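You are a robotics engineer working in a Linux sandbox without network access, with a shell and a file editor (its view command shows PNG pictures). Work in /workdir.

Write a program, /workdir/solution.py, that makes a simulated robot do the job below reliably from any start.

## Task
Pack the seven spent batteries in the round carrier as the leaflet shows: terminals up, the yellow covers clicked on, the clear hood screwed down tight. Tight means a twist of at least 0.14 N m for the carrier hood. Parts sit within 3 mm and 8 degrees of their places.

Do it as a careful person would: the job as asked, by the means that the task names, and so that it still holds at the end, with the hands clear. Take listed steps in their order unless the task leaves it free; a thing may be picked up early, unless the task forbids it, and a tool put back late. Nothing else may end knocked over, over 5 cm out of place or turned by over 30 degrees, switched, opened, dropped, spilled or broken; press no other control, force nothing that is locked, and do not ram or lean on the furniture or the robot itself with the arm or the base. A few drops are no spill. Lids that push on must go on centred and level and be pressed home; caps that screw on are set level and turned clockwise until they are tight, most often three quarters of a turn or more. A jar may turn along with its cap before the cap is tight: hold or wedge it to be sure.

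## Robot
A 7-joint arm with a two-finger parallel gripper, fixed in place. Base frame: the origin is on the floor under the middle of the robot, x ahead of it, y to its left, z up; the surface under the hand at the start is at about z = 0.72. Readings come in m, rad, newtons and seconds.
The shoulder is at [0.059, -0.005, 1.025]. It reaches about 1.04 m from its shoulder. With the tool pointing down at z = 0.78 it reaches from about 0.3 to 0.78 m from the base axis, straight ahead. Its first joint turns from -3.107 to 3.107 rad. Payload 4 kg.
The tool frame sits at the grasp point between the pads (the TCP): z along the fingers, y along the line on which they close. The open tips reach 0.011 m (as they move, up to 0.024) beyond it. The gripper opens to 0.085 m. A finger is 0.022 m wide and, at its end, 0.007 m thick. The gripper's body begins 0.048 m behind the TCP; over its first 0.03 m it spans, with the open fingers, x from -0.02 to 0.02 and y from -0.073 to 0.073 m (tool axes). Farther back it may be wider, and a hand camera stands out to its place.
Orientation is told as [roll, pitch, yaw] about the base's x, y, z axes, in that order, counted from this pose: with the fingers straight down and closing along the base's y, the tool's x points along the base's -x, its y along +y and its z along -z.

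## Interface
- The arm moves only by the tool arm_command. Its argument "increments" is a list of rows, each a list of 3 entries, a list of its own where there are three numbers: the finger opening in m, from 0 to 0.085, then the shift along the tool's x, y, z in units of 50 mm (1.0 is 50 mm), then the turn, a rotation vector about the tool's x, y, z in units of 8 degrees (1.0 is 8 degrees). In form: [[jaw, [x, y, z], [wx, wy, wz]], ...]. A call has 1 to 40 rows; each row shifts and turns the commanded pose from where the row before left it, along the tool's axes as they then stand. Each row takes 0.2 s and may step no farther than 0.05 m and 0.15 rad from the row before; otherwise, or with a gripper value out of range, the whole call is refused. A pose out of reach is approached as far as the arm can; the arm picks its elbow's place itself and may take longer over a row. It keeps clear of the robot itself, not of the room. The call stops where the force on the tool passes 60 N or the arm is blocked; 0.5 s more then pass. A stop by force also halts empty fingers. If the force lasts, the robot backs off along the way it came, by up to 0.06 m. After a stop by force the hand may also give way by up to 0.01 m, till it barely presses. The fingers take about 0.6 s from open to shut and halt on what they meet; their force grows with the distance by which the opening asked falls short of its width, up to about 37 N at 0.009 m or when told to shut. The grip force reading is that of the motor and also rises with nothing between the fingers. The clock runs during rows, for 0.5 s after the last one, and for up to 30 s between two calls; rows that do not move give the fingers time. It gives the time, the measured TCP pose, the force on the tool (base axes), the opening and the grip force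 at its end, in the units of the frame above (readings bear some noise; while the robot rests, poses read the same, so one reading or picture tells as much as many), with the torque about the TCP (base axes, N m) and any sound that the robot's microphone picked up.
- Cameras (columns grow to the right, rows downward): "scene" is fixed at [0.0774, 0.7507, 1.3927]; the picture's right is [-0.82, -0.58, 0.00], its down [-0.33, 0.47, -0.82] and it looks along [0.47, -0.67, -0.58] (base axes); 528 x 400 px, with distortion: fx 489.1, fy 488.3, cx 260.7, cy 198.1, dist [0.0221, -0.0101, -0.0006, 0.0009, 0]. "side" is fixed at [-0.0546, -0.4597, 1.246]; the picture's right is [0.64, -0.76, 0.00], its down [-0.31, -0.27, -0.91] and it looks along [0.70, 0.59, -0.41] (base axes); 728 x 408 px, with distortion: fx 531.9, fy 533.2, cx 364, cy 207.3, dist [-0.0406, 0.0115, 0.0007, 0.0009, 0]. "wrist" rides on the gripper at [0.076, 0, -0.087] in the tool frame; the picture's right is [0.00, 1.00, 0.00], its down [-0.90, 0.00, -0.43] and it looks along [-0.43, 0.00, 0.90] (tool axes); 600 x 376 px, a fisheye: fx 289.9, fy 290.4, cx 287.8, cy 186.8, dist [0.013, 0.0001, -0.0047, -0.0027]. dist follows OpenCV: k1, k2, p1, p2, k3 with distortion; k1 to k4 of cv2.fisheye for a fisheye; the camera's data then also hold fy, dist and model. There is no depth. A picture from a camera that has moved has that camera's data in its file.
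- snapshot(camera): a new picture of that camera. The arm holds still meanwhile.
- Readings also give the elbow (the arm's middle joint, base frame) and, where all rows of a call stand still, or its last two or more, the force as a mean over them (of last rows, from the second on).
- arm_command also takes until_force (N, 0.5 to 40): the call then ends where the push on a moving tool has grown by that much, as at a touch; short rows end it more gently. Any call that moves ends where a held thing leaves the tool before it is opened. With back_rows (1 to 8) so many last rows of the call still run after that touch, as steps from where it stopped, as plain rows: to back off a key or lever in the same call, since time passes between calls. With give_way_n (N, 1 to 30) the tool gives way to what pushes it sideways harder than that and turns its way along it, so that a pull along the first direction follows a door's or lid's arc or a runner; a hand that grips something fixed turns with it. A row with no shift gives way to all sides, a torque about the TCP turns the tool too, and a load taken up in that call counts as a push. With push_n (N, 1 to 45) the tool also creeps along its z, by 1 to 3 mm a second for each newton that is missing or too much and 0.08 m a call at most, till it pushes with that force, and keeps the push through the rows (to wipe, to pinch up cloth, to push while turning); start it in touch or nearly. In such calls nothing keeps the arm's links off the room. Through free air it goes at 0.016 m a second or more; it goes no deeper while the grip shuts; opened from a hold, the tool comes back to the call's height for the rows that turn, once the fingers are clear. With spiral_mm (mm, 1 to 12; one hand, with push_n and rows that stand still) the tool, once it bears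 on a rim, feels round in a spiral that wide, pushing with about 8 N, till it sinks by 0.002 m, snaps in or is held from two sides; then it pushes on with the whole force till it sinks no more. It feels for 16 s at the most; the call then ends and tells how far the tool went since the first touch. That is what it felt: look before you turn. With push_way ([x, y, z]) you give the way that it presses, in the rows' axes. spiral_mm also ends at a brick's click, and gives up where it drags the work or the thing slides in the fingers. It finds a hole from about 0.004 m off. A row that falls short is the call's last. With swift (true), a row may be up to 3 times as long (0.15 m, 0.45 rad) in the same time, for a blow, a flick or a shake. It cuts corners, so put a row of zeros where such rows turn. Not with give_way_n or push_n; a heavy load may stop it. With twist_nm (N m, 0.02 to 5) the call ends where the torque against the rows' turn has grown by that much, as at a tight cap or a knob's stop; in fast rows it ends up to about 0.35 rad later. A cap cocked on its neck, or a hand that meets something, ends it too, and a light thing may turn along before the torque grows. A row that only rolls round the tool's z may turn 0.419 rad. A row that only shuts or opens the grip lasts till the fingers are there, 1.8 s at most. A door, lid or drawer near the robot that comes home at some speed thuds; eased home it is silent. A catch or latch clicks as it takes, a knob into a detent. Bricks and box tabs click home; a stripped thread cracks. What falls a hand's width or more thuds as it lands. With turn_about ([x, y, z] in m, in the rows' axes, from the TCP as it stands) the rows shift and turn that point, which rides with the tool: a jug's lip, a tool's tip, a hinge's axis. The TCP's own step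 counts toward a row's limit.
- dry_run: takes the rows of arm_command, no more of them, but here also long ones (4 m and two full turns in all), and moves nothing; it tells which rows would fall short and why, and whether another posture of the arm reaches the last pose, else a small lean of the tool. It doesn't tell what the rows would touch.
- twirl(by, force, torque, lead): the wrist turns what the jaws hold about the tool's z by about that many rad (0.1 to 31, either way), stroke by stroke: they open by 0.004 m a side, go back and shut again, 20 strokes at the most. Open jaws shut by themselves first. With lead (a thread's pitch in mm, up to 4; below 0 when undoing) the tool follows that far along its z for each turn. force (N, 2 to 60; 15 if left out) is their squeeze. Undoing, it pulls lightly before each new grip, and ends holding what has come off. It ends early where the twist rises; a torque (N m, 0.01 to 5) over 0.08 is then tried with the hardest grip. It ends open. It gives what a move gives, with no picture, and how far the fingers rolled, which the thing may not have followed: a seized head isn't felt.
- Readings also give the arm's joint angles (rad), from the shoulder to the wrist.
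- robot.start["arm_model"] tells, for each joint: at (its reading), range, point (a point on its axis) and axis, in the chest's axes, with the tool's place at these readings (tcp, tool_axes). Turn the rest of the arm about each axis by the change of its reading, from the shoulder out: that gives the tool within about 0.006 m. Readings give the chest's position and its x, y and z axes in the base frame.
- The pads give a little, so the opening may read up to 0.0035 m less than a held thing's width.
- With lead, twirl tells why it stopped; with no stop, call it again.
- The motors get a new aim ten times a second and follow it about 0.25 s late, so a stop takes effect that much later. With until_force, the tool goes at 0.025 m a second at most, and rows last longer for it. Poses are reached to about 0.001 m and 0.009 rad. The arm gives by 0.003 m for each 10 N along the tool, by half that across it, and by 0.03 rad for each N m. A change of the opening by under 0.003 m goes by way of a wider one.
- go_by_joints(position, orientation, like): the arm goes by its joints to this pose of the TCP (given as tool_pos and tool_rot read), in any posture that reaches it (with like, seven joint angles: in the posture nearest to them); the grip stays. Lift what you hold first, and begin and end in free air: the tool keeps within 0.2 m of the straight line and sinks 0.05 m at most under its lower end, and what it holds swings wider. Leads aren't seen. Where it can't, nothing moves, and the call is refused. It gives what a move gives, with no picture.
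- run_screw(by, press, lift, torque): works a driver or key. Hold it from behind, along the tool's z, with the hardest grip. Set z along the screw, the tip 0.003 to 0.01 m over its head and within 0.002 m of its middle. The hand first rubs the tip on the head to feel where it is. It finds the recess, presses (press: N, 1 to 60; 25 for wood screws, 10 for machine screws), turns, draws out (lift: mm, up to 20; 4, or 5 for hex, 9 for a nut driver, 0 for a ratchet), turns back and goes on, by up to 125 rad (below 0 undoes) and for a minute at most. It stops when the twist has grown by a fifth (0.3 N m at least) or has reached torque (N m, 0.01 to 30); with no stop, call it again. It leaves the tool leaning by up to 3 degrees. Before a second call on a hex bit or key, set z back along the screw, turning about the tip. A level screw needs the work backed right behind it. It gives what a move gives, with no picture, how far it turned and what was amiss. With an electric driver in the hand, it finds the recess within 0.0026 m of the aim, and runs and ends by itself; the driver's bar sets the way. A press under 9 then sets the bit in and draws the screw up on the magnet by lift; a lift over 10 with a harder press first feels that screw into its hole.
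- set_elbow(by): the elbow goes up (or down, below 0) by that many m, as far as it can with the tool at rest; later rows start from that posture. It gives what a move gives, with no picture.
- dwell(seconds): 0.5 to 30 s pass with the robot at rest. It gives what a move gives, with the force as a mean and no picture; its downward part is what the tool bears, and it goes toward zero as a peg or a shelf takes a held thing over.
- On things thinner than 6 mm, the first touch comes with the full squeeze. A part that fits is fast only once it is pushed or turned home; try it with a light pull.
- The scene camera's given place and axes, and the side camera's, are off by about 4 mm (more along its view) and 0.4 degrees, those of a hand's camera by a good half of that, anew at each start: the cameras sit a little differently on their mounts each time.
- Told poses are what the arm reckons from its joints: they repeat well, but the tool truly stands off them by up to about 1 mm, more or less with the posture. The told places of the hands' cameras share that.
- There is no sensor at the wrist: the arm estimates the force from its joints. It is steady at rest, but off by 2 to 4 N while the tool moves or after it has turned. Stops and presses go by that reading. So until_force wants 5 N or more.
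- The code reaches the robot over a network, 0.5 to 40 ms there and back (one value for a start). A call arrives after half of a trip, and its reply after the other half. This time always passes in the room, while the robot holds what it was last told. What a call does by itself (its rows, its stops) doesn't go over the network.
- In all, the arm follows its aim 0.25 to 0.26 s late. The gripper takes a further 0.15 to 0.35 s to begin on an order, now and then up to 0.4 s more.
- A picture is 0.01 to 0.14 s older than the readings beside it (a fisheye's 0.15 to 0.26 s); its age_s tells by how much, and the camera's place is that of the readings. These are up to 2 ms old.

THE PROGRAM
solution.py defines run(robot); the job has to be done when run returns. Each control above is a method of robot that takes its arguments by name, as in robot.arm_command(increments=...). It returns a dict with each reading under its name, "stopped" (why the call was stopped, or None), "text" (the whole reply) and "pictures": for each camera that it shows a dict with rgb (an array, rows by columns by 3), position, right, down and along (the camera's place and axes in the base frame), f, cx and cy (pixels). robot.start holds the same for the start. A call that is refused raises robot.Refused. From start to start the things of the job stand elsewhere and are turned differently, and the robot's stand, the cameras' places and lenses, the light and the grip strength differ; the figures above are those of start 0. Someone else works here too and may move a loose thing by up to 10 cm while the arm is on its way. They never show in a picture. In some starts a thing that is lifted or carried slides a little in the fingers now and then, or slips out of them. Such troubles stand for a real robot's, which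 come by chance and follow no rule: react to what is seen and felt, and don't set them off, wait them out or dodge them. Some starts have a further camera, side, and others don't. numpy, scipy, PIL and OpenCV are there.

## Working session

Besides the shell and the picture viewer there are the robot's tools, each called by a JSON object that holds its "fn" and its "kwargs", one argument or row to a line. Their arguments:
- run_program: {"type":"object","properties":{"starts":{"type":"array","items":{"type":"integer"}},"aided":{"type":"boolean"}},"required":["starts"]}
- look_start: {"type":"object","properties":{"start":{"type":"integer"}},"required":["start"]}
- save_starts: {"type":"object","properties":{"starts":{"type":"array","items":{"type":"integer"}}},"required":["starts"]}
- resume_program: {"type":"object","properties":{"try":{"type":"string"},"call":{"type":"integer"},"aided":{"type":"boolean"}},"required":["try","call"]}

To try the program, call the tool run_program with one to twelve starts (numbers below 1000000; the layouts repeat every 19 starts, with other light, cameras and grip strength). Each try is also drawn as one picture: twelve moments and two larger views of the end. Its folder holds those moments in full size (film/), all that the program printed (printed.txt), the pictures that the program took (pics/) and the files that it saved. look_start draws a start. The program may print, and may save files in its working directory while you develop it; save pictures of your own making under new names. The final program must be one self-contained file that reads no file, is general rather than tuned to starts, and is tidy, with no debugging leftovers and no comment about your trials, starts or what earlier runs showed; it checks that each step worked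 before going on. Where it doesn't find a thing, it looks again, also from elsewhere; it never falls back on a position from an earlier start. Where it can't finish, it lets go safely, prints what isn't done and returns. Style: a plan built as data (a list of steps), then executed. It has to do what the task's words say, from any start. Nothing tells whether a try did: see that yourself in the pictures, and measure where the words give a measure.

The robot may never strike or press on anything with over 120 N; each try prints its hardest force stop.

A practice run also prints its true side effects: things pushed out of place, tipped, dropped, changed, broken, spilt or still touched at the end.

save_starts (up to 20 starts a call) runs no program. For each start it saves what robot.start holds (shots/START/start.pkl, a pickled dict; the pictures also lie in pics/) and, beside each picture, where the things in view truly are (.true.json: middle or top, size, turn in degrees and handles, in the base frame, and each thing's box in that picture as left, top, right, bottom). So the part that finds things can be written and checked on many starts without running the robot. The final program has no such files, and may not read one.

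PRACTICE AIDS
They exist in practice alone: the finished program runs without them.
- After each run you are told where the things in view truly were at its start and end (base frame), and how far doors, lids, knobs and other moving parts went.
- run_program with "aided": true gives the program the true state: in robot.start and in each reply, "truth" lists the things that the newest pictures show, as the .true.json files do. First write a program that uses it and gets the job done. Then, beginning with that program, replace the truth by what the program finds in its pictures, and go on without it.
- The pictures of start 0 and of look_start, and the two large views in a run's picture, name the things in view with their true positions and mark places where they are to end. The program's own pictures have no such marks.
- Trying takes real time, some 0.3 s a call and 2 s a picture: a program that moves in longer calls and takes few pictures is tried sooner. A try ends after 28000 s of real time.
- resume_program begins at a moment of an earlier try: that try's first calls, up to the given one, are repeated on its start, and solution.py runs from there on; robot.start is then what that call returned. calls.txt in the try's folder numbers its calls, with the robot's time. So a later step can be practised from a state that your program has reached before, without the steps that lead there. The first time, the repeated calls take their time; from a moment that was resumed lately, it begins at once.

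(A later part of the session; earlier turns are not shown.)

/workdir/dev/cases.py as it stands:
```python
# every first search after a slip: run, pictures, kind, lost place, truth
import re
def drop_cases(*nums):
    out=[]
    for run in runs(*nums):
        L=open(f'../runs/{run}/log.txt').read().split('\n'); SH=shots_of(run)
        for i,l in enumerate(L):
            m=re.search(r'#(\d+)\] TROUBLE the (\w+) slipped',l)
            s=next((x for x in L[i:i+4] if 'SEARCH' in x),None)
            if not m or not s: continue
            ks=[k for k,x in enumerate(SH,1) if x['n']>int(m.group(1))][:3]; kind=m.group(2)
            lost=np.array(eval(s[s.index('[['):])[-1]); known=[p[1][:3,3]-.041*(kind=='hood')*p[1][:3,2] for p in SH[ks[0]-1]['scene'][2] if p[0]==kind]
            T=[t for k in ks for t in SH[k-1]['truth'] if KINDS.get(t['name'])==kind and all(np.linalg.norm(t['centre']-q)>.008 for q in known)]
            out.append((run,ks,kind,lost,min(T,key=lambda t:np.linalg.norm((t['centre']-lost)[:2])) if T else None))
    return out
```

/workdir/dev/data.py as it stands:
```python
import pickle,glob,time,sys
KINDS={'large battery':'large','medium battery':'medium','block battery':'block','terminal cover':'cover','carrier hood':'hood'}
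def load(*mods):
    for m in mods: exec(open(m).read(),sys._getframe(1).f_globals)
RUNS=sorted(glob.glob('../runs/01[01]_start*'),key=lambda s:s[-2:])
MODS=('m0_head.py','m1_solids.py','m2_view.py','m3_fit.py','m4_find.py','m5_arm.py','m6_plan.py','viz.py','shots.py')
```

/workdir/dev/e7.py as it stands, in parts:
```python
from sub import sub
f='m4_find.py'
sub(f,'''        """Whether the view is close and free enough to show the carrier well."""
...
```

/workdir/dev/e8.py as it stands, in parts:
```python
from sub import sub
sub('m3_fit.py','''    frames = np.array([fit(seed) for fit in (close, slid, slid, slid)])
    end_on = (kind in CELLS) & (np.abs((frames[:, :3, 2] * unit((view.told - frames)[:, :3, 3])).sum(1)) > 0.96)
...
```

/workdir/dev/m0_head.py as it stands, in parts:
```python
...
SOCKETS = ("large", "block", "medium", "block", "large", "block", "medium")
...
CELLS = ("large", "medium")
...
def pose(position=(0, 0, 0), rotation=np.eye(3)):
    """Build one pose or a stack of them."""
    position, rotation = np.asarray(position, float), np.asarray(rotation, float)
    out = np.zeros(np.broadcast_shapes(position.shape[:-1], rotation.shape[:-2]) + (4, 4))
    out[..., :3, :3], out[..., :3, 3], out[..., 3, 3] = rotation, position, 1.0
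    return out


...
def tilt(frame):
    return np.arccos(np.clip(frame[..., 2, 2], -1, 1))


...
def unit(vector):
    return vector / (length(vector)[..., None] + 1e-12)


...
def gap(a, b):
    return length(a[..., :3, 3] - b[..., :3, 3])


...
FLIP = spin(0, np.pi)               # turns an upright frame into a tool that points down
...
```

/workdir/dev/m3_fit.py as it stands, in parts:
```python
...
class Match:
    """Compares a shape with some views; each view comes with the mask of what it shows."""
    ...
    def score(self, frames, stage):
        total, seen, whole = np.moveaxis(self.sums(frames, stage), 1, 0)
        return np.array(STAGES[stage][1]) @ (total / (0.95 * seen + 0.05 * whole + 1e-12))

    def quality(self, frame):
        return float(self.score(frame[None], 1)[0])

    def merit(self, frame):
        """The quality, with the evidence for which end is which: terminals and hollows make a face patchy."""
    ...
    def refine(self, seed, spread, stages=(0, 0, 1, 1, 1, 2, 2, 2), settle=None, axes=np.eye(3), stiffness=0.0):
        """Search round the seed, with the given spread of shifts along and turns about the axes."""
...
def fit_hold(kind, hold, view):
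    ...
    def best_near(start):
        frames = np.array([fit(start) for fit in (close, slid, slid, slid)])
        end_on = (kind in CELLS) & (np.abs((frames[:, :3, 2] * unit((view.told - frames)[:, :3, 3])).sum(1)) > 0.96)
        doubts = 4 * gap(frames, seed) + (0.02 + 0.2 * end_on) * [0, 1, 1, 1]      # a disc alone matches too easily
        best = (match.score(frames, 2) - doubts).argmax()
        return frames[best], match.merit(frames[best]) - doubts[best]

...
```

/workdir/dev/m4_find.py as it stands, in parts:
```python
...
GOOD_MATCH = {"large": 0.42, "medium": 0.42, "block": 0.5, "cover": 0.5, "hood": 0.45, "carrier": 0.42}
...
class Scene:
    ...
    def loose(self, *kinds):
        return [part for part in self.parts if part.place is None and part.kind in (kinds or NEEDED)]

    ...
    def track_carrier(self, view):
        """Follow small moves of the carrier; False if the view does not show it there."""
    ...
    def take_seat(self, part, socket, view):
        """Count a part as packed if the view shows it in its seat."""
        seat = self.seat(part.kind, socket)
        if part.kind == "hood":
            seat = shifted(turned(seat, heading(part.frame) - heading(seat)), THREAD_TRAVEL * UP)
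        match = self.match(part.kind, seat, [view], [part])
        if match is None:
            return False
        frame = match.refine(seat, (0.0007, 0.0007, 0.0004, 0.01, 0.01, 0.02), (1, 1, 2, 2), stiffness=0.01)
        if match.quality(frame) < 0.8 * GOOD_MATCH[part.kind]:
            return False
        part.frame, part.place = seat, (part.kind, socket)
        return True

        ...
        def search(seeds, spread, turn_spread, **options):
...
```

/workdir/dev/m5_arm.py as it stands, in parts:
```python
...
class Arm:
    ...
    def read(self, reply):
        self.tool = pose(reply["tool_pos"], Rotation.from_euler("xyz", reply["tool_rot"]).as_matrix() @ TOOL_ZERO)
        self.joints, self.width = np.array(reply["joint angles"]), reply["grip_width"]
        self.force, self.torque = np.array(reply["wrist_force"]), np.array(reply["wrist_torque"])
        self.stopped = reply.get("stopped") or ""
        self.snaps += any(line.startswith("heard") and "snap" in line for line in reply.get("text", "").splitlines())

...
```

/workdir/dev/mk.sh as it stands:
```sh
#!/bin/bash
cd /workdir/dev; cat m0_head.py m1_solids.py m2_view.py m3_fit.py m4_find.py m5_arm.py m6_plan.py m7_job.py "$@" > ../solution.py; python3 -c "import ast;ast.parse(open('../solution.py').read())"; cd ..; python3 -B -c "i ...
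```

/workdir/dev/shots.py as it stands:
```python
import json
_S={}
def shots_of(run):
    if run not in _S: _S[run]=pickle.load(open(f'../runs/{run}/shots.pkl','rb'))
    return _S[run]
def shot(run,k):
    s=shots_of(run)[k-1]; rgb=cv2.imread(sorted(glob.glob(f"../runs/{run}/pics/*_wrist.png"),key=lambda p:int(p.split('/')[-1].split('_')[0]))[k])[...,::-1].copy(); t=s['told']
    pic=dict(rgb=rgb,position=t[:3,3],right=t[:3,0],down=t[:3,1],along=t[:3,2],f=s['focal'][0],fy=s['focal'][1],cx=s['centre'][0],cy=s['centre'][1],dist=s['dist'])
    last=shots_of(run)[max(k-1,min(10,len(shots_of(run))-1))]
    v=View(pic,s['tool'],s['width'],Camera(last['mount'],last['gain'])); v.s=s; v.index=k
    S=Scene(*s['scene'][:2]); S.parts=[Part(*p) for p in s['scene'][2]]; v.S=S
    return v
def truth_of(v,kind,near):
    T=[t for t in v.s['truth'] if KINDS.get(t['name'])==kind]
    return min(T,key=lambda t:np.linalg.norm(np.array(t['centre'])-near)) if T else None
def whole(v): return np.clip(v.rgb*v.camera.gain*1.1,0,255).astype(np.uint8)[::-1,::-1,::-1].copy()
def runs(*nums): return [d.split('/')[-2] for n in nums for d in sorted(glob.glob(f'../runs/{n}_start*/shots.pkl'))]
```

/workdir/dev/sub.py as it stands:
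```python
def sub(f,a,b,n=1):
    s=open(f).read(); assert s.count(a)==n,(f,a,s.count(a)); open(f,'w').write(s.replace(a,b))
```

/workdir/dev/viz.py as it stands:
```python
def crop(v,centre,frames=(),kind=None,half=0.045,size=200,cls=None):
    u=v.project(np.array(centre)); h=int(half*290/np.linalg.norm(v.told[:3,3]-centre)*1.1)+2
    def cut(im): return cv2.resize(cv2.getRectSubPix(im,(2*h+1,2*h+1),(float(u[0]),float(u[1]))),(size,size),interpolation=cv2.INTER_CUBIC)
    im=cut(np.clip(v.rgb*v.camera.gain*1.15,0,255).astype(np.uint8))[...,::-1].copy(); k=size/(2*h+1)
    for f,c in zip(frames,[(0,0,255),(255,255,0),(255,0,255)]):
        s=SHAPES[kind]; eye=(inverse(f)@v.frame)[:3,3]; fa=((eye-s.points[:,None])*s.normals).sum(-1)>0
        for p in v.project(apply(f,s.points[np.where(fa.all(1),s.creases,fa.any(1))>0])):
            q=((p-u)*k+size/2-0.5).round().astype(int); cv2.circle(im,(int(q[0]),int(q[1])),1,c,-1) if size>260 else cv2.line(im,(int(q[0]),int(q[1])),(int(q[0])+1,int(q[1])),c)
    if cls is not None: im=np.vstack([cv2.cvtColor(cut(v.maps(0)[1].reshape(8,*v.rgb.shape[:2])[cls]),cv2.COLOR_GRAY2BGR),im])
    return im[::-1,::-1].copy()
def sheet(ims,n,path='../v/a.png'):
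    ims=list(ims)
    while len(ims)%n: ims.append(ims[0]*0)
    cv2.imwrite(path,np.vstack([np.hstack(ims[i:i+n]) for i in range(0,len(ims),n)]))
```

```bash
cd /workdir/dev; export OMP_NUM_THREADS=1 OPENBLAS_NUM_THREADS=1; cat > t37.py <<'E'
from data import *
load(*MODS)
out=[]
for run in runs('013','014','015','016')[int(sys.argv[1])::2]:
    for k,s in enumerate(shots_of(run),1):
        if s['held'] and s['by']=='offer' and s['held'][0] in SOCKETS:
            kind,hold=s['held']; v=shot(run,k)
            t=truth_of(v,kind,(v.tool@hold)[:3,3])
            if t is None or np.linalg.norm(t['centre']-(v.tool@hold)[:3,3])>.04: continue
            match, seed, axes = Match(kind, [(v, v.clear)]), v.tool @ hold, v.tool[:3, :3]
            close = partial(match.refine, spread=(0.001, 0.0006, 0.0004, 0, 0.02, 0), stages=(1, 1, 2, 2, 2, 2), axes=axes,stiffness=0.01)
            slid = partial(match.refine, spread=(0.004, 0.001, 0.005, 0, 0.12, 0), axes=axes, stiffness=0.003)
            rows=[]
            for rev in (0,1):
                st=seed@pose(rotation=FLIP) if rev else seed
                for i,fit in enumerate([close]+[slid]*6):
                    f=fit(st)
                    rows.append(dict(rev=rev,slid=i>0,s2=float(match.score(f[None],2)[0]),q=match.quality(f),merit=match.merit(f),gap=float(gap(f,seed)),
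                       turn=float(np.arccos(min(1,f[:3,2]@st[:3,2]))),end=abs(f[:3,2]@unit((v.told-f)[:3,3])),err=np.linalg.norm(t['centre']-f[:3,3])*1000,terr=abs(np.degrees(tilt(f))-t['tilt']),f=f))
            out.append((run,k,kind,t['tilt'],rows))
pickle.dump(out,open(f'holds{sys.argv[1]}.pkl','wb'))
E
time (python3 t37.py 0 > o0 2>&1 & python3 t37.py 1 > o1 2>&1; wait); cat o0 o1
cat > t38.py <<'E'
import pickle,numpy as np
H=pickle.load(open('holds0.pkl','rb'))+pickle.load(open('holds1.pkl','rb'))
print(len(H))
for run,k,kind,tt,rows in H:
    if (run,k) in (('014_start44',48),('015_start69',31),('016_start68',39),('016_start68',37),('016_start1',50)):
        print(run,k,kind,tt)
        for r in rows: print('  ',{a:round(float(b),3) for a,b in r.items() if a!='f'})
E
python3 t38.py
```

```text
277
014_start44 48 block 0
   {'rev': 0.0, 'slid': 0.0, 's2': 0.572, 'q': 0.693, 'merit': 0.693, 'gap': 0.001, 'turn': 0.009, 'end': 0.943, 'err': 1.589, 'terr': 0.379}
   {'rev': 0.0, 'slid': 1.0, 's2': 0.626, 'q': 0.773, 'merit': 0.828, 'gap': 0.011, 'turn': 0.337, 'end': 0.998, 'err': 11.463, 'terr': 19.174}
   {'rev': 0.0, 'slid': 1.0, 's2': 0.574, 'q': 0.694, 'merit': 0.694, 'gap': 0.001, 'turn': 0.011, 'end': 0.943, 'err': 1.643, 'terr': 0.523}
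   {'rev': 0.0, 'slid': 1.0, 's2': 0.633, 'q': 0.775, 'merit': 0.845, 'gap': 0.012, 'turn': 0.339, 'end': 0.998, 'err': 12.516, 'terr': 19.311}
   {'rev': 0.0, 'slid': 1.0, 's2': 0.574, 'q': 0.693, 'merit': 0.693, 'gap': 0.001, 'turn': 0.01, 'end': 0.943, 'err': 1.632, 'terr': 0.448}
   {'rev': 0.0, 'slid': 1.0, 's2': 0.567, 'q': 0.693, 'merit': 0.749, 'gap': 0.001, 'turn': 0.008, 'end': 0.942, 'err': 1.736, 'terr': 0.304}
   {'rev': 0.0, 'slid': 1.0, 's2': 0.574, 'q': 0.696, 'merit': 0.696, 'gap': 0.001, 'turn': 0.01, 'end': 0.943, 'err': 1.637, 'terr': 0.455}
   {'rev': 1.0, 'slid': 0.0, 's2': 0.506, 'q': 0.651, 'merit': 0.651, 'gap': 0.002, 'turn': 0.014, 'end': 0.946, 'err': 2.468, 'terr': 179.332}
   {'rev': 1.0, 'slid': 1.0, 's2': 0.658, 'q': 0.747, 'merit': 0.747, 'gap': 0.009, 'turn': 0.324, 'end': 0.998, 'err': 8.363, 'terr': 161.579}
   {'rev': 1.0, 'slid': 1.0, 's2': 0.779, 'q': 0.927, 'merit': 0.927, 'gap': 0.017, 'turn': 0.388, 'end': 1.0, 'err': 17.781, 'terr': 157.903}
   {'rev': 1.0, 'slid': 1.0, 's2': 0.509, 'q': 0.642, 'merit': 0.642, 'gap': 0.004, 'turn': 0.007, 'end': 0.939, 'err': 4.704, 'terr': 179.445}
   {'rev': 1.0, 'slid': 1.0, 's2': 0.517, 'q': 0.65, 'merit': 0.65, 'gap': 0.005, 'turn': 0.011, 'end': 0.938, 'err': 5.435, 'terr': 179.27}
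   {'rev': 1.0, 'slid': 1.0, 's2': 0.778, 'q': 0.926, 'merit': 0.926, 'gap': 0.017, 'turn': 0.4, 'end': 1.0, 'err': 17.916, 'terr': 157.18}
   {'rev': 1.0, 'slid': 1.0, 's2': 0.777, 'q': 0.926, 'merit': 0.926, 'gap': 0.018, 'turn': 0.437, 'end': 1.0, 'err': 18.082, 'terr': 155.102}
016_start1 50 block 17
   {'rev': 0.0, 'slid': 0.0, 's2': 0.203, 'q': 0.354, 'merit': 0.354, 'gap': 0.002, 'turn': 0.008, 'end': 0.755, 'err': 5.409, 'terr': 16.562}
   {'rev': 0.0, 'slid': 1.0, 's2': 0.264, 'q': 0.427, 'merit': 0.427, 'gap': 0.007, 'turn': 0.06, 'end': 0.694, 'err': 3.615, 'terr': 13.599}
   {'rev': 0.0, 'slid': 1.0, 's2': 0.264, 'q': 0.433, 'merit': 0.433, 'gap': 0.006, 'turn': 0.02, 'end': 0.722, 'err': 5.417, 'terr': 15.907}
   {'rev': 0.0, 'slid': 1.0, 's2': 0.331, 'q': 0.445, 'merit': 0.445, 'gap': 0.005, 'turn': 0.182, 'end': 0.856, 'err': 9.093, 'terr': 6.528}
   {'rev': 0.0, 'slid': 1.0, 's2': 0.268, 'q': 0.448, 'merit': 0.448, 'gap': 0.007, 'turn': 0.019, 'end': 0.722, 'err': 4.011, 'terr': 15.94}
   {'rev': 0.0, 'slid': 1.0, 's2': 0.267, 'q': 0.435, 'merit': 0.435, 'gap': 0.004, 'turn': 0.131, 'end': 0.826, 'err': 3.445, 'terr': 9.453}
   {'rev': 0.0, 'slid': 1.0, 's2': 0.262, 'q': 0.433, 'merit': 0.433, 'gap': 0.005, 'turn': 0.124, 'end': 0.823, 'err': 2.212, 'terr': 9.83}
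   {'rev': 1.0, 'slid': 0.0, 's2': 0.228, 'q': 0.371, 'merit': 0.371, 'gap': 0.002, 'turn': 0.003, 'end': 0.769, 'err': 7.092, 'terr': 162.762}
   {'rev': 1.0, 'slid': 1.0, 's2': 0.282, 'q': 0.471, 'merit': 0.471, 'gap': 0.008, 'turn': 0.118, 'end': 0.827, 'err': 3.709, 'terr': 156.195}
   {'rev': 1.0, 'slid': 1.0, 's2': 0.251, 'q': 0.462, 'merit': 0.462, 'gap': 0.005, 'turn': 0.149, 'end': 0.836, 'err': 6.346, 'terr': 154.42}
   {'rev': 1.0, 'slid': 1.0, 's2': 0.287, 'q': 0.46, 'merit': 0.46, 'gap': 0.006, 'turn': 0.127, 'end': 0.831, 'err': 2.522, 'terr': 155.654}
   {'rev': 1.0, 'slid': 1.0, 's2': 0.284, 'q': 0.482, 'merit': 0.482, 'gap': 0.008, 'turn': 0.112, 'end': 0.823, 'err': 4.116, 'terr': 156.513}
   {'rev': 1.0, 'slid': 1.0, 's2': 0.287, 'q': 0.45, 'merit': 0.45, 'gap': 0.005, 'turn': 0.095, 'end': 0.807, 'err': 7.128, 'terr': 157.466}
   {'rev': 1.0, 'slid': 1.0, 's2': 0.261, 'q': 0.489, 'merit': 0.489, 'gap': 0.008, 'turn': 0.164, 'end': 0.848, 'err': 2.965, 'terr': 153.535}
016_start68 37 medium 175
   {'rev': 0.0, 'slid': 0.0, 's2': 0.411, 'q': 0.538, 'merit': 0.538, 'gap': 0.002, 'turn': 0.065, 'end': 0.767, 'err': 10.503, 'terr': 171.331}
   {'rev': 0.0, 'slid': 1.0, 's2': 0.424, 'q': 0.561, 'merit': 0.561, 'gap': 0.006, 'turn': 0.097, 'end': 0.75, 'err': 6.766, 'terr': 169.514}
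   {'rev': 0.0, 'slid': 1.0, 's2': 0.39, 'q': 0.604, 'merit': 0.604, 'gap': 0.012, 'turn': 0.091, 'end': 0.874, 'err': 2.249, 'terr': 169.748}
   {'rev': 0.0, 'slid': 1.0, 's2': 0.438, 'q': 0.628, 'merit': 0.628, 'gap': 0.015, 'turn': 0.033, 'end': 0.843, 'err': 5.313, 'terr': 173.037}
   {'rev': 0.0, 'slid': 1.0, 's2': 0.45, 'q': 0.637, 'merit': 0.637, 'gap': 0.016, 'turn': 0.028, 'end': 0.84, 'err': 6.237, 'terr': 173.34}
   {'rev': 0.0, 'slid': 1.0, 's2': 0.353, 'q': 0.553, 'merit': 0.553, 'gap': 0.009, 'turn': 0.091, 'end': 0.873, 'err': 3.041, 'terr': 169.697}
   {'rev': 0.0, 'slid': 1.0, 's2': 0.43, 'q': 0.573, 'merit': 0.573, 'gap': 0.01, 'turn': 0.117, 'end': 0.737, 'err': 5.891, 'terr': 168.327}
   {'rev': 1.0, 'slid': 0.0, 's2': 0.326, 'q': 0.413, 'merit': 0.413, 'gap': 0.005, 'turn': 0.024, 'end': 0.834, 'err': 7.385, 'terr': 3.568}
   {'rev': 1.0, 'slid': 1.0, 's2': 0.438, 'q': 0.621, 'merit': 0.621, 'gap': 0.01, 'turn': 0.044, 'end': 0.861, 'err': 5.497, 'terr': 2.432}
   {'rev': 1.0, 'slid': 1.0, 's2': 0.514, 'q': 0.71, 'merit': 0.71, 'gap': 0.013, 'turn': 0.062, 'end': 0.802, 'err': 1.346, 'terr': 1.475}
   {'rev': 1.0, 'slid': 1.0, 's2': 0.513, 'q': 0.711, 'merit': 0.711, 'gap': 0.013, 'turn': 0.069, 'end': 0.799, 'err': 1.51, 'terr': 1.126}
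   {'rev': 1.0, 'slid': 1.0, 's2': 0.433, 'q': 0.616, 'merit': 0.616, 'gap': 0.009, 'turn': 0.045, 'end': 0.862, 'err': 5.715, 'terr': 2.359}
   {'rev': 1.0, 'slid': 1.0, 's2': 0.513, 'q': 0.71, 'merit': 0.71, 'gap': 0.013, 'turn': 0.061, 'end': 0.803, 'err': 1.323, 'terr': 1.537}
   {'rev': 1.0, 'slid': 1.0, 's2': 0.513, 'q': 0.712, 'merit': 0.712, 'gap': 0.014, 'turn': 0.065, 'end': 0.8, 'err': 1.873, 'terr': 1.317}
016_start68 39 medium 179
   {'rev': 0.0, 'slid': 0.0, 's2': 0.457, 'q': 0.645, 'merit': 0.645, 'gap': 0.002, 'turn': 0.031, 'end': 0.805, 'err': 6.17, 'terr': 177.481}
   {'rev': 0.0, 'slid': 1.0, 's2': 0.46, 'q': 0.728, 'merit': 0.728, 'gap': 0.018, 'turn': 0.115, 'end': 0.76, 'err': 20.202, 'terr': 172.614}
   {'rev': 0.0, 'slid': 1.0, 's2': 0.464, 'q': 0.734, 'merit': 0.734, 'gap': 0.018, 'turn': 0.118, 'end': 0.759, 'err': 20.64, 'terr': 172.488}
   {'rev': 0.0, 'slid': 1.0, 's2': 0.463, 'q': 0.732, 'merit': 0.732, 'gap': 0.018, 'turn': 0.12, 'end': 0.758, 'err': 20.318, 'terr': 172.346}
   {'rev': 0.0, 'slid': 1.0, 's2': 0.462, 'q': 0.733, 'merit': 0.733, 'gap': 0.018, 'turn': 0.126, 'end': 0.754, 'err': 21.017, 'terr': 172.026}
   {'rev': 0.0, 'slid': 1.0, 's2': 0.456, 'q': 0.737, 'merit': 0.737, 'gap': 0.017, 'turn': 0.123, 'end': 0.756, 'err': 19.548, 'terr': 172.179}
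   {'rev': 0.0, 'slid': 1.0, 's2': 0.463, 'q': 0.731, 'merit': 0.731, 'gap': 0.018, 'turn': 0.118, 'end': 0.759, 'err': 20.47, 'terr': 172.463}
   {'rev': 1.0, 'slid': 0.0, 's2': 0.587, 'q': 0.803, 'merit': 0.803, 'gap': 0.004, 'turn': 0.023, 'end': 0.856, 'err': 0.328, 'terr': 0.526}
   {'rev': 1.0, 'slid': 1.0, 's2': 0.603, 'q': 0.801, 'merit': 0.801, 'gap': 0.004, 'turn': 0.016, 'end': 0.854, 'err': 1.749, 'terr': 0.156}
   {'rev': 1.0, 'slid': 1.0, 's2': 0.602, 'q': 0.8, 'merit': 0.8, 'gap': 0.004, 'turn': 0.015, 'end': 0.853, 'err': 1.851, 'terr': 0.089}
   {'rev': 1.0, 'slid': 1.0, 's2': 0.601, 'q': 0.8, 'merit': 0.8, 'gap': 0.004, 'turn': 0.014, 'end': 0.853, 'err': 2.058, 'terr': 0.022}
   {'rev': 1.0, 'slid': 1.0, 's2': 0.602, 'q': 0.8, 'merit': 0.8, 'gap': 0.004, 'turn': 0.017, 'end': 0.854, 'err': 1.595, 'terr': 0.179}
   {'rev': 1.0, 'slid': 1.0, 's2': 0.603, 'q': 0.801, 'merit': 0.801, 'gap': 0.004, 'turn': 0.016, 'end': 0.854, 'err': 1.894, 'terr': 0.119}
   {'rev': 1.0, 'slid': 1.0, 's2': 0.603, 'q': 0.801, 'merit': 0.801, 'gap': 0.004, 'turn': 0.016, 'end': 0.854, 'err': 1.715, 'terr': 0.168}
015_start69 31 block 0
   {'rev': 0.0, 'slid': 0.0, 's2': 0.552, 'q': 0.69, 'merit': 0.776, 'gap': 0.001, 'turn': 0.015, 'end': 0.943, 'err': 1.058, 'terr': 0.871}
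   {'rev': 0.0, 'slid': 1.0, 's2': 0.552, 'q': 0.69, 'merit': 0.69, 'gap': 0.001, 'turn': 0.018, 'end': 0.944, 'err': 0.92, 'terr': 1.032}
   {'rev': 0.0, 'slid': 1.0, 's2': 0.537, 'q': 0.691, 'merit': 0.691, 'gap': 0.001, 'turn': 0.014, 'end': 0.943, 'err': 1.754, 'terr': 0.834}
   {'rev': 0.0, 'slid': 1.0, 's2': 0.552, 'q': 0.69, 'merit': 0.776, 'gap': 0.001, 'turn': 0.015, 'end': 0.943, 'err': 0.98, 'terr': 0.877}
   {'rev': 0.0, 'slid': 1.0, 's2': 0.551, 'q': 0.696, 'merit': 0.696, 'gap': 0.001, 'turn': 0.016, 'end': 0.944, 'err': 0.912, 'terr': 0.958}
   {'rev': 0.0, 'slid': 1.0, 's2': 0.54, 'q': 0.743, 'merit': 0.841, 'gap': 0.01, 'turn': 0.342, 'end': 0.998, 'err': 10.739, 'terr': 19.569}
   {'rev': 0.0, 'slid': 1.0, 's2': 0.545, 'q': 0.704, 'merit': 0.704, 'gap': 0.001, 'turn': 0.017, 'end': 0.944, 'err': 1.343, 'terr': 1.015}
   {'rev': 1.0, 'slid': 0.0, 's2': 0.466, 'q': 0.625, 'merit': 0.625, 'gap': 0.001, 'turn': 0.023, 'end': 0.948, 'err': 1.565, 'terr': 178.675}
   {'rev': 1.0, 'slid': 1.0, 's2': 0.497, 'q': 0.636, 'merit': 0.636, 'gap': 0.004, 'turn': 0.01, 'end': 0.944, 'err': 5.024, 'terr': 179.368}
   {'rev': 1.0, 'slid': 1.0, 's2': 0.774, 'q': 0.945, 'merit': 0.945, 'gap': 0.019, 'turn': 0.424, 'end': 1.0, 'err': 19.921, 'terr': 155.695}
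   {'rev': 1.0, 'slid': 1.0, 's2': 0.485, 'q': 0.627, 'merit': 0.627, 'gap': 0.003, 'turn': 0.009, 'end': 0.943, 'err': 3.522, 'terr': 179.421}
   {'rev': 1.0, 'slid': 1.0, 's2': 0.775, 'q': 0.945, 'merit': 0.945, 'gap': 0.019, 'turn': 0.398, 'end': 1.0, 'err': 19.875, 'terr': 157.183}
   {'rev': 1.0, 'slid': 1.0, 's2': 0.507, 'q': 0.64, 'merit': 0.64, 'gap': 0.006, 'turn': 0.002, 'end': 0.94, 'err': 6.907, 'terr': 179.685}
   {'rev': 1.0, 'slid': 1.0, 's2': 0.483, 'q': 0.63, 'merit': 0.63, 'gap': 0.002, 'turn': 0.016, 'end': 0.946, 'err': 2.826, 'terr': 179.062}
real	1m4.412s
user	1m58.300s
sys	0m3.468s
```

```bash
cd /workdir/dev; cat > t38.py <<'E'
import pickle,numpy as np,collections
H=pickle.load(open('holds0.pkl','rb'))+pickle.load(open('holds1.pkl','rb'))
R=np.random.default_rng(0)
def decide(kind,own,oth,P):
    def best(rows):
        rows=[rows[0]]+[rows[i] for i in R.choice(range(1,7),3,replace=False)]
        d=np.array([P['g']*r['gap']+r['slid']*(P['s']+P['e']*(r['end']>P['th'])) for r in rows])
        i=(np.array([r['s2'] for r in rows])-d).argmax(); r=rows[i]
        return r,P['a']*r['s2']+(1-P['a'])*r['q']+P['p']*(r['merit']-r['q'])-d[i]*P['dd']
    a,ma=best(own); b,mb=best(oth)
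    return b if mb>ma+P['m'] else a
def ev(P,show=False):
    c=collections.Counter(); L=collections.Counter()
    for run,k,kind,tt,rows in H:
        for _ in range(6):
            r=decide(kind,rows[:7],rows[7:],P); key='flip' if r['terr']>90 and not 60<tt<120 or (r['rev'] and 60<tt<120) else 'off' if r['err']>4 or r['terr']>7 else 'ok'
            c[key]+=1
            if key!='ok': L[(run,k,kind,key,tt)]+=1
            if rows[0]['terr']<30 and rows[0]['err']<5:
                r=decide(kind,rows[7:],rows[:7],P); c['syn_'+kind,'miss' if r['rev'] else 'ok']+=1
    print(P,dict(c))
    if show:
        for l in L.items(): print('   ',l)
B=dict(g=4,s=.02,e=.3,th=.96,a=0,p=1,m=.05,dd=1)
ev(B,True)
for ch in (dict(a=.5),dict(a=1),dict(a=1,m=.03),dict(a=.5,m=.03),dict(a=.5,m=.02),dict(a=.5,m=.03,p=.5),dict(a=1,m=.02,p=.5),dict(a=.5,m=.03,dd=.5)): ev(B|ch)
ev(B|dict(a=.5,m=.03),True)
E
python3 t38.py
```

```text
{'g': 4, 's': 0.02, 'e': 0.3, 'th': 0.96, 'a': 0, 'p': 1, 'm': 0.05, 'dd': 1} {'ok': 1622, ('syn_large', 'ok'): 420, ('syn_medium', 'ok'): 396, ('syn_block', 'ok'): 514, ('syn_block', 'miss'): 170, 'off': 34, ('syn_large', 'miss'): 42, ('syn_medium', 'miss'): 12, 'flip': 6}
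    (('013_start21', 31, 'block', 'off', 4), 1)
    (('016_start1', 50, 'block', 'off', 17), 6)
    (('016_start68', 16, 'large', 'off', 64), 6)
    (('014_start45', 16, 'large', 'off', 18), 6)
    (('015_start67', 14, 'large', 'off', 90), 6)
    (('015_start74', 16, 'large', 'off', 24), 3)
    (('016_start0', 21, 'large', 'off', 1), 6)
    (('016_start19', 23, 'large', 'flip', 90), 6)
{'g': 4, 's': 0.02, 'e': 0.3, 'th': 0.96, 'a': 0.5, 'p': 1, 'm': 0.05, 'dd': 1} {'ok': 1620, ('syn_large', 'ok'): 420, ('syn_medium', 'ok'): 396, ('syn_block', 'ok'): 489, ('syn_block', 'miss'): 195, 'off': 36, ('syn_medium', 'miss'): 12, ('syn_large', 'miss'): 42, 'flip': 6}
{'g': 4, 's': 0.02, 'e': 0.3, 'th': 0.96, 'a': 1, 'p': 1, 'm': 0.05, 'dd': 1} {'ok': 1609, ('syn_large', 'ok'): 415, ('syn_medium', 'ok'): 396, ('syn_block', 'ok'): 448, ('syn_block', 'miss'): 236, 'off': 35, ('syn_medium', 'miss'): 12, ('syn_large', 'miss'): 47, 'flip': 18}
{'g': 4, 's': 0.02, 'e': 0.3, 'th': 0.96, 'a': 1, 'p': 1, 'm': 0.03, 'dd': 1} {'ok': 1616, ('syn_large', 'ok'): 432, ('syn_medium', 'ok'): 397, ('syn_block', 'ok'): 544, ('syn_block', 'miss'): 140, ('syn_medium', 'miss'): 11, 'off': 34, ('syn_large', 'miss'): 30, 'flip': 12}
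{'g': 4, 's': 0.02, 'e': 0.3, 'th': 0.96, 'a': 0.5, 'p': 1, 'm': 0.03, 'dd': 1} {'ok': 1617, ('syn_large', 'ok'): 430, ('syn_medium', 'ok'): 408, ('syn_block', 'ok'): 593, ('syn_block', 'miss'): 91, 'off': 33, ('syn_large', 'miss'): 32, 'flip': 12}
{'g': 4, 's': 0.02, 'e': 0.3, 'th': 0.96, 'a': 0.5, 'p': 1, 'm': 0.02, 'dd': 1} {'ok': 1619, ('syn_large', 'ok'): 438, ('syn_medium', 'ok'): 408, ('syn_block', 'ok'): 618, ('syn_block', 'miss'): 66, 'off': 31, ('syn_large', 'miss'): 24, 'flip': 12}
{'g': 4, 's': 0.02, 'e': 0.3, 'th': 0.96, 'a': 0.5, 'p': 0.5, 'm': 0.03, 'dd': 1} {'ok': 1615, ('syn_large', 'ok'): 431, ('syn_medium', 'ok'): 408, ('syn_block', 'ok'): 588, ('syn_block', 'miss'): 96, 'flip': 14, 'off': 33, ('syn_large', 'miss'): 31}
{'g': 4, 's': 0.02, 'e': 0.3, 'th': 0.96, 'a': 1, 'p': 0.5, 'm': 0.02, 'dd': 1} {'ok': 1614, ('syn_large', 'ok'): 444, ('syn_medium', 'ok'): 402, ('syn_block', 'ok'): 600, ('syn_block', 'miss'): 84, 'flip': 19, ('syn_medium', 'miss'): 6, 'off': 29, ('syn_large', 'miss'): 18}
{'g': 4, 's': 0.02, 'e': 0.3, 'th': 0.96, 'a': 0.5, 'p': 1, 'm': 0.03, 'dd': 0.5} {'ok': 1612, ('syn_large', 'ok'): 426, ('syn_medium', 'ok'): 396, ('syn_block', 'ok'): 535, ('syn_block', 'miss'): 149, 'flip': 14, 'off': 36, ('syn_medium', 'miss'): 12, ('syn_large', 'miss'): 36}
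{'g': 4, 's': 0.02, 'e': 0.3, 'th': 0.96, 'a': 0.5, 'p': 1, 'm': 0.03, 'dd': 1} {'ok': 1616, ('syn_large', 'ok'): 430, ('syn_medium', 'ok'): 408, ('syn_block', 'ok'): 592, ('syn_block', 'miss'): 92, 'off': 34, ('syn_large', 'miss'): 32, 'flip': 12}
    (('013_start21', 31, 'block', 'off', 4), 3)
    (('015_start68', 20, 'large', 'off', 16), 1)
    (('016_start1', 50, 'block', 'off', 17), 6)
    (('016_start68', 16, 'large', 'off', 64), 6)
    (('014_start42', 30, 'block', 'flip', 1), 6)
    (('014_start45', 16, 'large', 'off', 18), 6)
    (('015_start67', 14, 'large', 'off', 90), 5)
    (('015_start74', 16, 'large', 'off', 24), 1)
    (('016_start0', 21, 'large', 'off', 1), 6)
    (('016_start19', 23, 'large', 'flip', 90), 6)
```

```bash
cd /workdir/dev; export OMP_NUM_THREADS=1 OPENBLAS_NUM_THREADS=1; cat > t39.py <<'E'
from data import *
load(*MODS)
import re,collections
D=collections.defaultdict(list)
for run in runs('013','014','015','016'):
    log=open(f'../runs/{run}/log.txt').read().split('\n'); cur=None
    for l in log:
        m=re.search(r'PACK (\w+) (\w+)',l)
        if m: cur=m.group(1),m.group(2)
        m=re.search(r'seated pic(\d+) True',l)
        if m and cur[0] in SOCKETS+('cover',):
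            k=int(m.group(1)); v=shot(run,k); S=v.S; kind=cur[0]; S.track_carrier(v)
            seat=S.seat(kind,int(cur[1])); part=min(S.loose(kind),key=lambda p:gap(p.frame,seat))
            match=S.match(kind,seat,[v],[part])
            fit=lambda f:match.refine(f,(0.0007, 0.0007, 0.0004, 0.01, 0.01, 0.02), (1, 1, 2, 2), stiffness=0.01)
            a,b=fit(seat),fit(seat@pose(rotation=FLIP))
            D[kind].append((match.merit(a)-match.merit(b),match.quality(a),run,k))
for kind,L in D.items():
    d=np.array([x[0] for x in L]); q=np.array([x[1] for x in L])
    print(kind,len(d),'margin',np.percentile(d,[0,5,25,50,100]).round(3),'q',np.percentile(q,[0,5,50]).round(2),[(round(x[0],3),x[2],x[3]) for x in sorted(L)[:3]])
v=shot('016_start19',23); kind,hold=v.s['held']; ims=[crop(v,(v.tool@hold)[:3,3],[v.tool@hold],kind,size=400,half=.06)]
v=shot('014_start42',30); kind,hold=v.s['held']; ims+=[crop(v,(v.tool@hold)[:3,3],[v.tool@hold],kind,size=400)]
sheet(ims,2)
E
python3 t39.py; grep -n "pic2[1-7]" ../runs/016_start19/log.txt | cut -c1-150
```

```text
large 57 margin [0.049 0.054 0.084 0.115 0.162] q [0.63 0.66 0.71] [(0.049, '015_start62', 15), (0.05, '014_start41', 12), (0.052, '016_start41', 12)]
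medium 55 margin [0.046 0.065 0.088 0.105 0.17 ] q [0.46 0.5  0.65] [(0.046, '015_start66', 27), (0.056, '014_start41', 18), (0.064, '014_start44', 28)]
block 74 margin [0.098 0.124 0.158 0.174 0.284] q [0.55 0.58 0.68] [(np.float64(0.098), '015_start74', 36), (np.float64(0.1), '016_start45', 42), (np.float64(0.121), '016_start20', 31)]
cover 66 margin [0.057 0.068 0.084 0.089 0.101] q [0.88 0.9  0.92] [(np.float64(0.057), '015_start75', 37), (np.float64(0.061), '015_start66', 39), (np.float64(0.065), '016_start0', 55)]
47:[198#89]   hold pic21 (0.0 -0.0 19.7) pitch 22.2 q=0.86 err(17.2 -0.1 -11.1) tilt 22/0
49:[213#99]  sharpen pic22 large True [0.644 0.02  0.757] moved (-29.6 -1.2 -2.1) q=0.50 tilt 180 err(-0.8 -0.1 -2.8) tilt 180/0
52:[233#107]   hold pic23 (-1.1 -0.4 -0.6) pitch 127.2 q=0.71 err(1.3 0.6 -1.6) tilt 90/90
```

View /workdir/v/a.png

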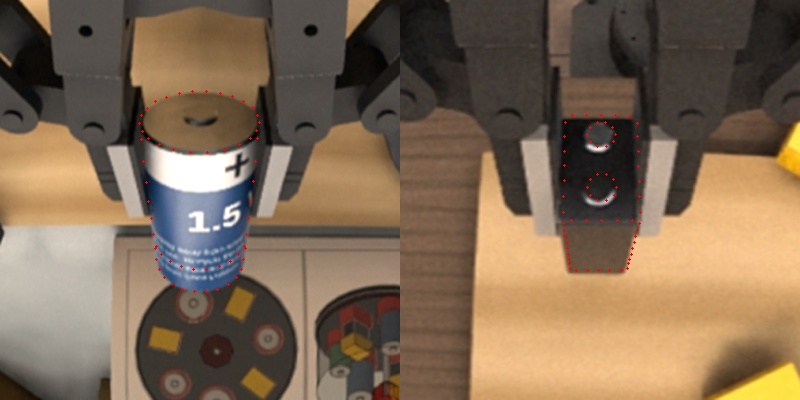

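```bash
cd /workdir/dev; export OMP_NUM_THREADS=1 OPENBLAS_NUM_THREADS=1; cat > e9.py <<'E'
from sub import sub
sub('m3_fit.py','''        end_on = (kind in CELLS) & (np.abs((frames[:, :3, 2] * unit((view.told - frames)[:, :3, 3])).sum(1)) > 0.96)
        doubts = 4 * gap(frames, seed) + (0.02 + 0.2 * end_on) * [0, 1, 1, 1]      # a disc alone matches too easily
''','''        facing = np.abs((frames[:, :3, 2] * unit((view.told - frames)[:, :3, 3])).sum(1))
        end_on = (kind in SOCKETS) & (facing > 0.96)        # one face alone matches too easily
        doubts = 4 * gap(frames, seed) + (0.02 + 0.3 * end_on) * [0, 1, 1, 1]
''')
sub('m4_find.py','''        """Count a part as packed if the view shows it in its seat."""''','''        """Count a part as packed if the view shows it in its seat, the right way up."""''')
sub('m4_find.py','''        frame = match.refine(seat, (0.0007, 0.0007, 0.0004, 0.01, 0.01, 0.02), (1, 1, 2, 2), stiffness=0.01)
        if match.quality(frame) < 0.8 * GOOD_MATCH[part.kind]:
            return False
''','''        fit = partial(match.refine, spread=(0.0007, 0.0007, 0.0004, 0.01, 0.01, 0.02), stages=(1, 1, 2, 2),
                      stiffness=0.01)
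        frame = fit(seat)
        if match.quality(frame) < 0.8 * GOOD_MATCH[part.kind]:
            return False
        if part.kind in SOCKETS and match.merit(fit(seat @ pose(rotation=FLIP))) > match.merit(frame) + 0.01:
            return False
''')
E
python3 e9.py; cat t33.py; time (python3 t33.py 0 > o0 2>&1 & python3 t33.py 1 > o1 2>&1; wait); cat o0 o1
```

```text
from data import *
load(*MODS,'cases.py')
class A: kinematics=Kinematics(pickle.load(open(glob.glob('../shots/*/start.pkl')[0],'rb'))); joints=np.array([0,.7,0,1.3,0,1.1,0])
C=drop_cases('014','015','016')
for run,ks,kind,lost,t in C[int(sys.argv[1])::2]:
    vs=[shot(run,k) for k in ks]; S=vs[0].S
    for v in vs: v.camera=vs[0].camera
    if sum(S.missing().values())!=1: continue
    t0=time.time(); S.find_parts(vs,lost); p=S.parts[-1]
    if S.missing(): print(run,ks[0],kind,'MISSING',t and (t['centre'],t['tilt']),lost,round(time.time()-t0)); continue
    c=p.frame[:3,3]-.041*(kind=='hood')*p.frame[:3,2]; e=np.linalg.norm(c-t['centre'])*1000 if t else 999; g=choose_grasp(S,p,A)
    print(run,ks[0],kind,'ok' if e<4 and abs(np.degrees(tilt(p.frame))-t['tilt'])<12 else 'WRONG',round(e),round(np.degrees(tilt(p.frame))),t and t['tilt'],'q',round(p.quality,2),'r',round(length((c-S.carrier[:3,3])[:2]),3),'cost',round(g.cost,1),round(time.time()-t0),'s',flush=True)
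014_start42 17 medium ok 1 0 0 q 0.7 r 0.257 cost 0.0 6 s
014_start42 39 block ok 0 0 0 q 0.76 r 0.268 cost 0.0 9 s
014_start44 30 medium MISSING ([0.628, -0.151, 0.754], 0) [0.663 0.007 0.832] 10
014_start46 19 medium ok 1 0 0 q 0.67 r 0.201 cost 0.1 5 s
014_start47 25 block ok 1 0 0 q 0.77 r 0.27 cost 0.1 10 s
014_start50 26 medium ok 1 168 167 q 0.79 r 0.017 cost 13.5 10 s
014_start51 27 block ok 1 0 0 q 0.83 r 0.168 cost 0.2 16 s
014_start52 43 block ok 1 86 90 q 0.71 r 0.305 cost 5.5 11 s
015_start67 31 block ok 1 90 90 q 0.55 r 0.46 cost 4.7 12 s
015_start74 45 cover ok 1 37 39 q 0.87 r 0.058 cost 5.3 7 s
016_start0 23 large ok 2 0 0 q 0.57 r 0.186 cost 0.0 8 s
016_start0 64 hood ok 0 26 26 q 0.77 r 0.038 cost 1.8 9 s
016_start1 43 block WRONG 94 90 0 q 0.85 r 0.132 cost 5.7 14 s
016_start19 12 large ok 1 90 90 q 0.71 r 0.141 cost 7.5 12 s
016_start20 40 cover ok 1 180 180 q 0.83 r 0.133 cost 7.8 5 s
016_start41 23 medium ok 1 0 0 q 0.7 r 0.052 cost 0.7 9 s
016_start45 11 large ok 2 0 0 q 0.61 r 0.244 cost 0.0 9 s
016_start45 57 hood ok 1 28 28 q 0.79 r 0.06 cost 0.4 8 s
016_start62 40 block ok 1 90 90 q 0.6 r 0.024 cost inf 11 s
016_start68 53 block ok 1 90 90 q 0.7 r 0.019 cost inf 16 s
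014_start42 32 block ok 1 0 0 q 0.78 r 0.267 cost 0.0 9 s
014_start44 19 medium ok 2 0 0 q 0.51 r 0.174 cost 0.0 7 s
014_start45 41 cover ok 1 0 0 q 0.88 r 0.123 cost 0.2 5 s
014_start46 39 block ok 1 0 0 q 0.82 r 0.347 cost 0.1 8 s
014_start47 44 cover MISSING ([0.314, -0.004, 0.008], 180) [0.505 0.075 0.792] 5
014_start51 11 large ok 1 0 0 q 0.66 r 0.176 cost 0.0 10 s
014_start52 29 block ok 1 90 90 q 0.79 r 0.31 cost 8.1 8 s
015_start67 21 medium ok 0 0 0 q 0.83 r 0.37 cost 0.1 6 s
016_start0 12 large ok 3 152 149 q 0.66 r 0.123 cost 9.1 11 s
016_start0 47 block ok 1 0 0 q 0.75 r 0.152 cost 0.2 13 s
016_start1 29 block ok 1 19 20 q 0.59 r 0.062 cost 1.5 13 s
016_start1 51 block ok 1 0 0 q 0.55 r 0.058 cost 2.4 15 s
016_start20 23 medium ok 2 6 0 q 0.6 r 0.058 cost 0.2 8 s
016_start20 57 cover WRONG 2 0 180 q 0.78 r 0.024 cost inf 10 s
016_start41 31 block ok 1 23 24 q 0.62 r 0.051 cost 5.6 15 s
016_start45 25 large ok 1 0 0 q 0.68 r 0.135 cost 0.0 12 s
016_start62 24 block ok 1 0 0 q 0.63 r 0.05 cost 1.6 14 s
016_start68 31 medium ok 0 90 90 q 0.78 r 0.187 cost 7.0 6 s
real	3m17.514s
user	6m11.300s
sys	0m1.667s
```

```bash
cd /workdir/dev; export OMP_NUM_THREADS=1 OPENBLAS_NUM_THREADS=1; ./mk.sh; awk 'length>120{print FILENAME": "FNR": "length}' m[0-7]*.py; cat > unused.py <<'E'
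import ast,re,collections
src=open('../solution.py').read(); T=ast.parse(src)
uses=collections.Counter()
for n in ast.walk(T):
    if isinstance(n,ast.Name) and isinstance(n.ctx,ast.Load): uses[n.id]+=1
    if isinstance(n,ast.Attribute) and isinstance(n.ctx,ast.Load): uses[n.attr]+=1
for n in ast.walk(T):
    if isinstance(n,(ast.FunctionDef,ast.ClassDef)) and not uses[n.name] and not n.name.startswith('__'): print('def',n.name)
    if isinstance(n,ast.Name) and isinstance(n.ctx,ast.Store) and not uses[n.id] and n.id!='_': print('name',n.id,n.lineno)
    if isinstance(n,ast.Attribute) and isinstance(n.ctx,ast.Store) and not uses[n.attr]: print('attr',n.attr,n.lineno)
    if isinstance(n,ast.alias) and not uses[(n.asname or n.name)]: print('import',n.name)
    if isinstance(n,ast.FunctionDef):
        loads={m.id for m in ast.walk(n) if isinstance(m,ast.Name) and isinstance(m.ctx,ast.Load)}
        for a in n.args.args:
            if a.arg not in loads and a.arg!='self': print('arg',n.name,a.arg)
        for m in ast.walk(n):
            if isinstance(m,ast.Name) and isinstance(m.ctx,ast.Store) and m.id not in loads and m.id!='_': print('local',n.name,m.id)
E
python3 unused.py; cat t11.py; time python3 t11.py
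```

```text
m3_fit.py: 265: 121
m3_fit.py: 276: 121
m4_find.py: 81: 121
m4_find.py: 203: 121
m4_find.py: 307: 121
def run
from data import *
load('m0_head.py','m1_solids.py','m2_view.py','m3_fit.py','m4_find.py','m5_arm.py','m6_plan.py')
from multiprocessing import Pool
cv2.setNumThreads(1)
cal=pickle.load(open('cal.pkl','rb'))
def one(r):
    D=pickle.load(open(r+'/shots.pkl','rb')); cam=Camera(); V=[View(s['pic'],s['tool'],s['width'],cam) for s in D['shots']]
    cam.mount,cam.gain,car,bo=cal[r]
    S=Scene(car,bo); S.find_parts(V[1:10])
    print(r[-2:],S.missing(),[round(min(np.linalg.norm(p.frame[:3,3]-.041*(p.kind=='hood')*p.frame[:3,2]-t['centre']) for p in S.parts if p.kind==KINDS[t['name']])*1000) for t in D['things']],[p.kind for p in S.parts if tilt(p.frame)>2])
    return r,(car,bo,[(p.kind,p.frame,p.quality) for p in S.parts])
if __name__=='__main__':
    pickle.dump(dict(Pool(2).map(one,RUNS)),open('found.pkl','wb'))
21 {} [2, 3, 3, 3, 3, 4, 2, 4, 4, 3, 2] []
25 {} [2, 2, 2, 2, 1, 1, 2, 2, 1, 1, 1] []
29 {} [1, 2, 1, 2, 1, 1, 2, 2, 2, 1, 0] ['cover']
30 {} [1, 1, 1, 0, 3, 1, 1, 1, 2, 2, 2] []
34 {} [1, 0, 1, 1, 1, 1, 1, 1, 1, 1, 2] []
35 {'block': 1} [2, 217, 2, 2, 1, 1, 1, 1, 1, 2, 2] []
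19 {} [1, 1, 1, 1, 1, 1, 1, 1, 1, 1, 1] ['cover']
20 {} [1, 1, 1, 1, 1, 1, 1, 2, 1, 2, 0] []
27 {} [1, 1, 0, 1, 1, 1, 0, 1, 1, 1, 1] []
28 {} [1, 1, 1, 1, 1, 0, 1, 0, 1, 1, 2] []
31 {} [2, 0, 1, 1, 2, 1, 1, 1, 1, 1, 1] []
33 {} [1, 1, 1, 1, 1, 1, 0, 1, 0, 1, 1] []
36 {} [1, 1, 1, 1, 1, 2, 1, 1, 2, 1, 1] []
37 {} [1, 1, 1, 1, 0, 0, 0, 0, 1, 1, 2] []
real	3m7.457s
user	5m32.990s
sys	0m1.709s
```

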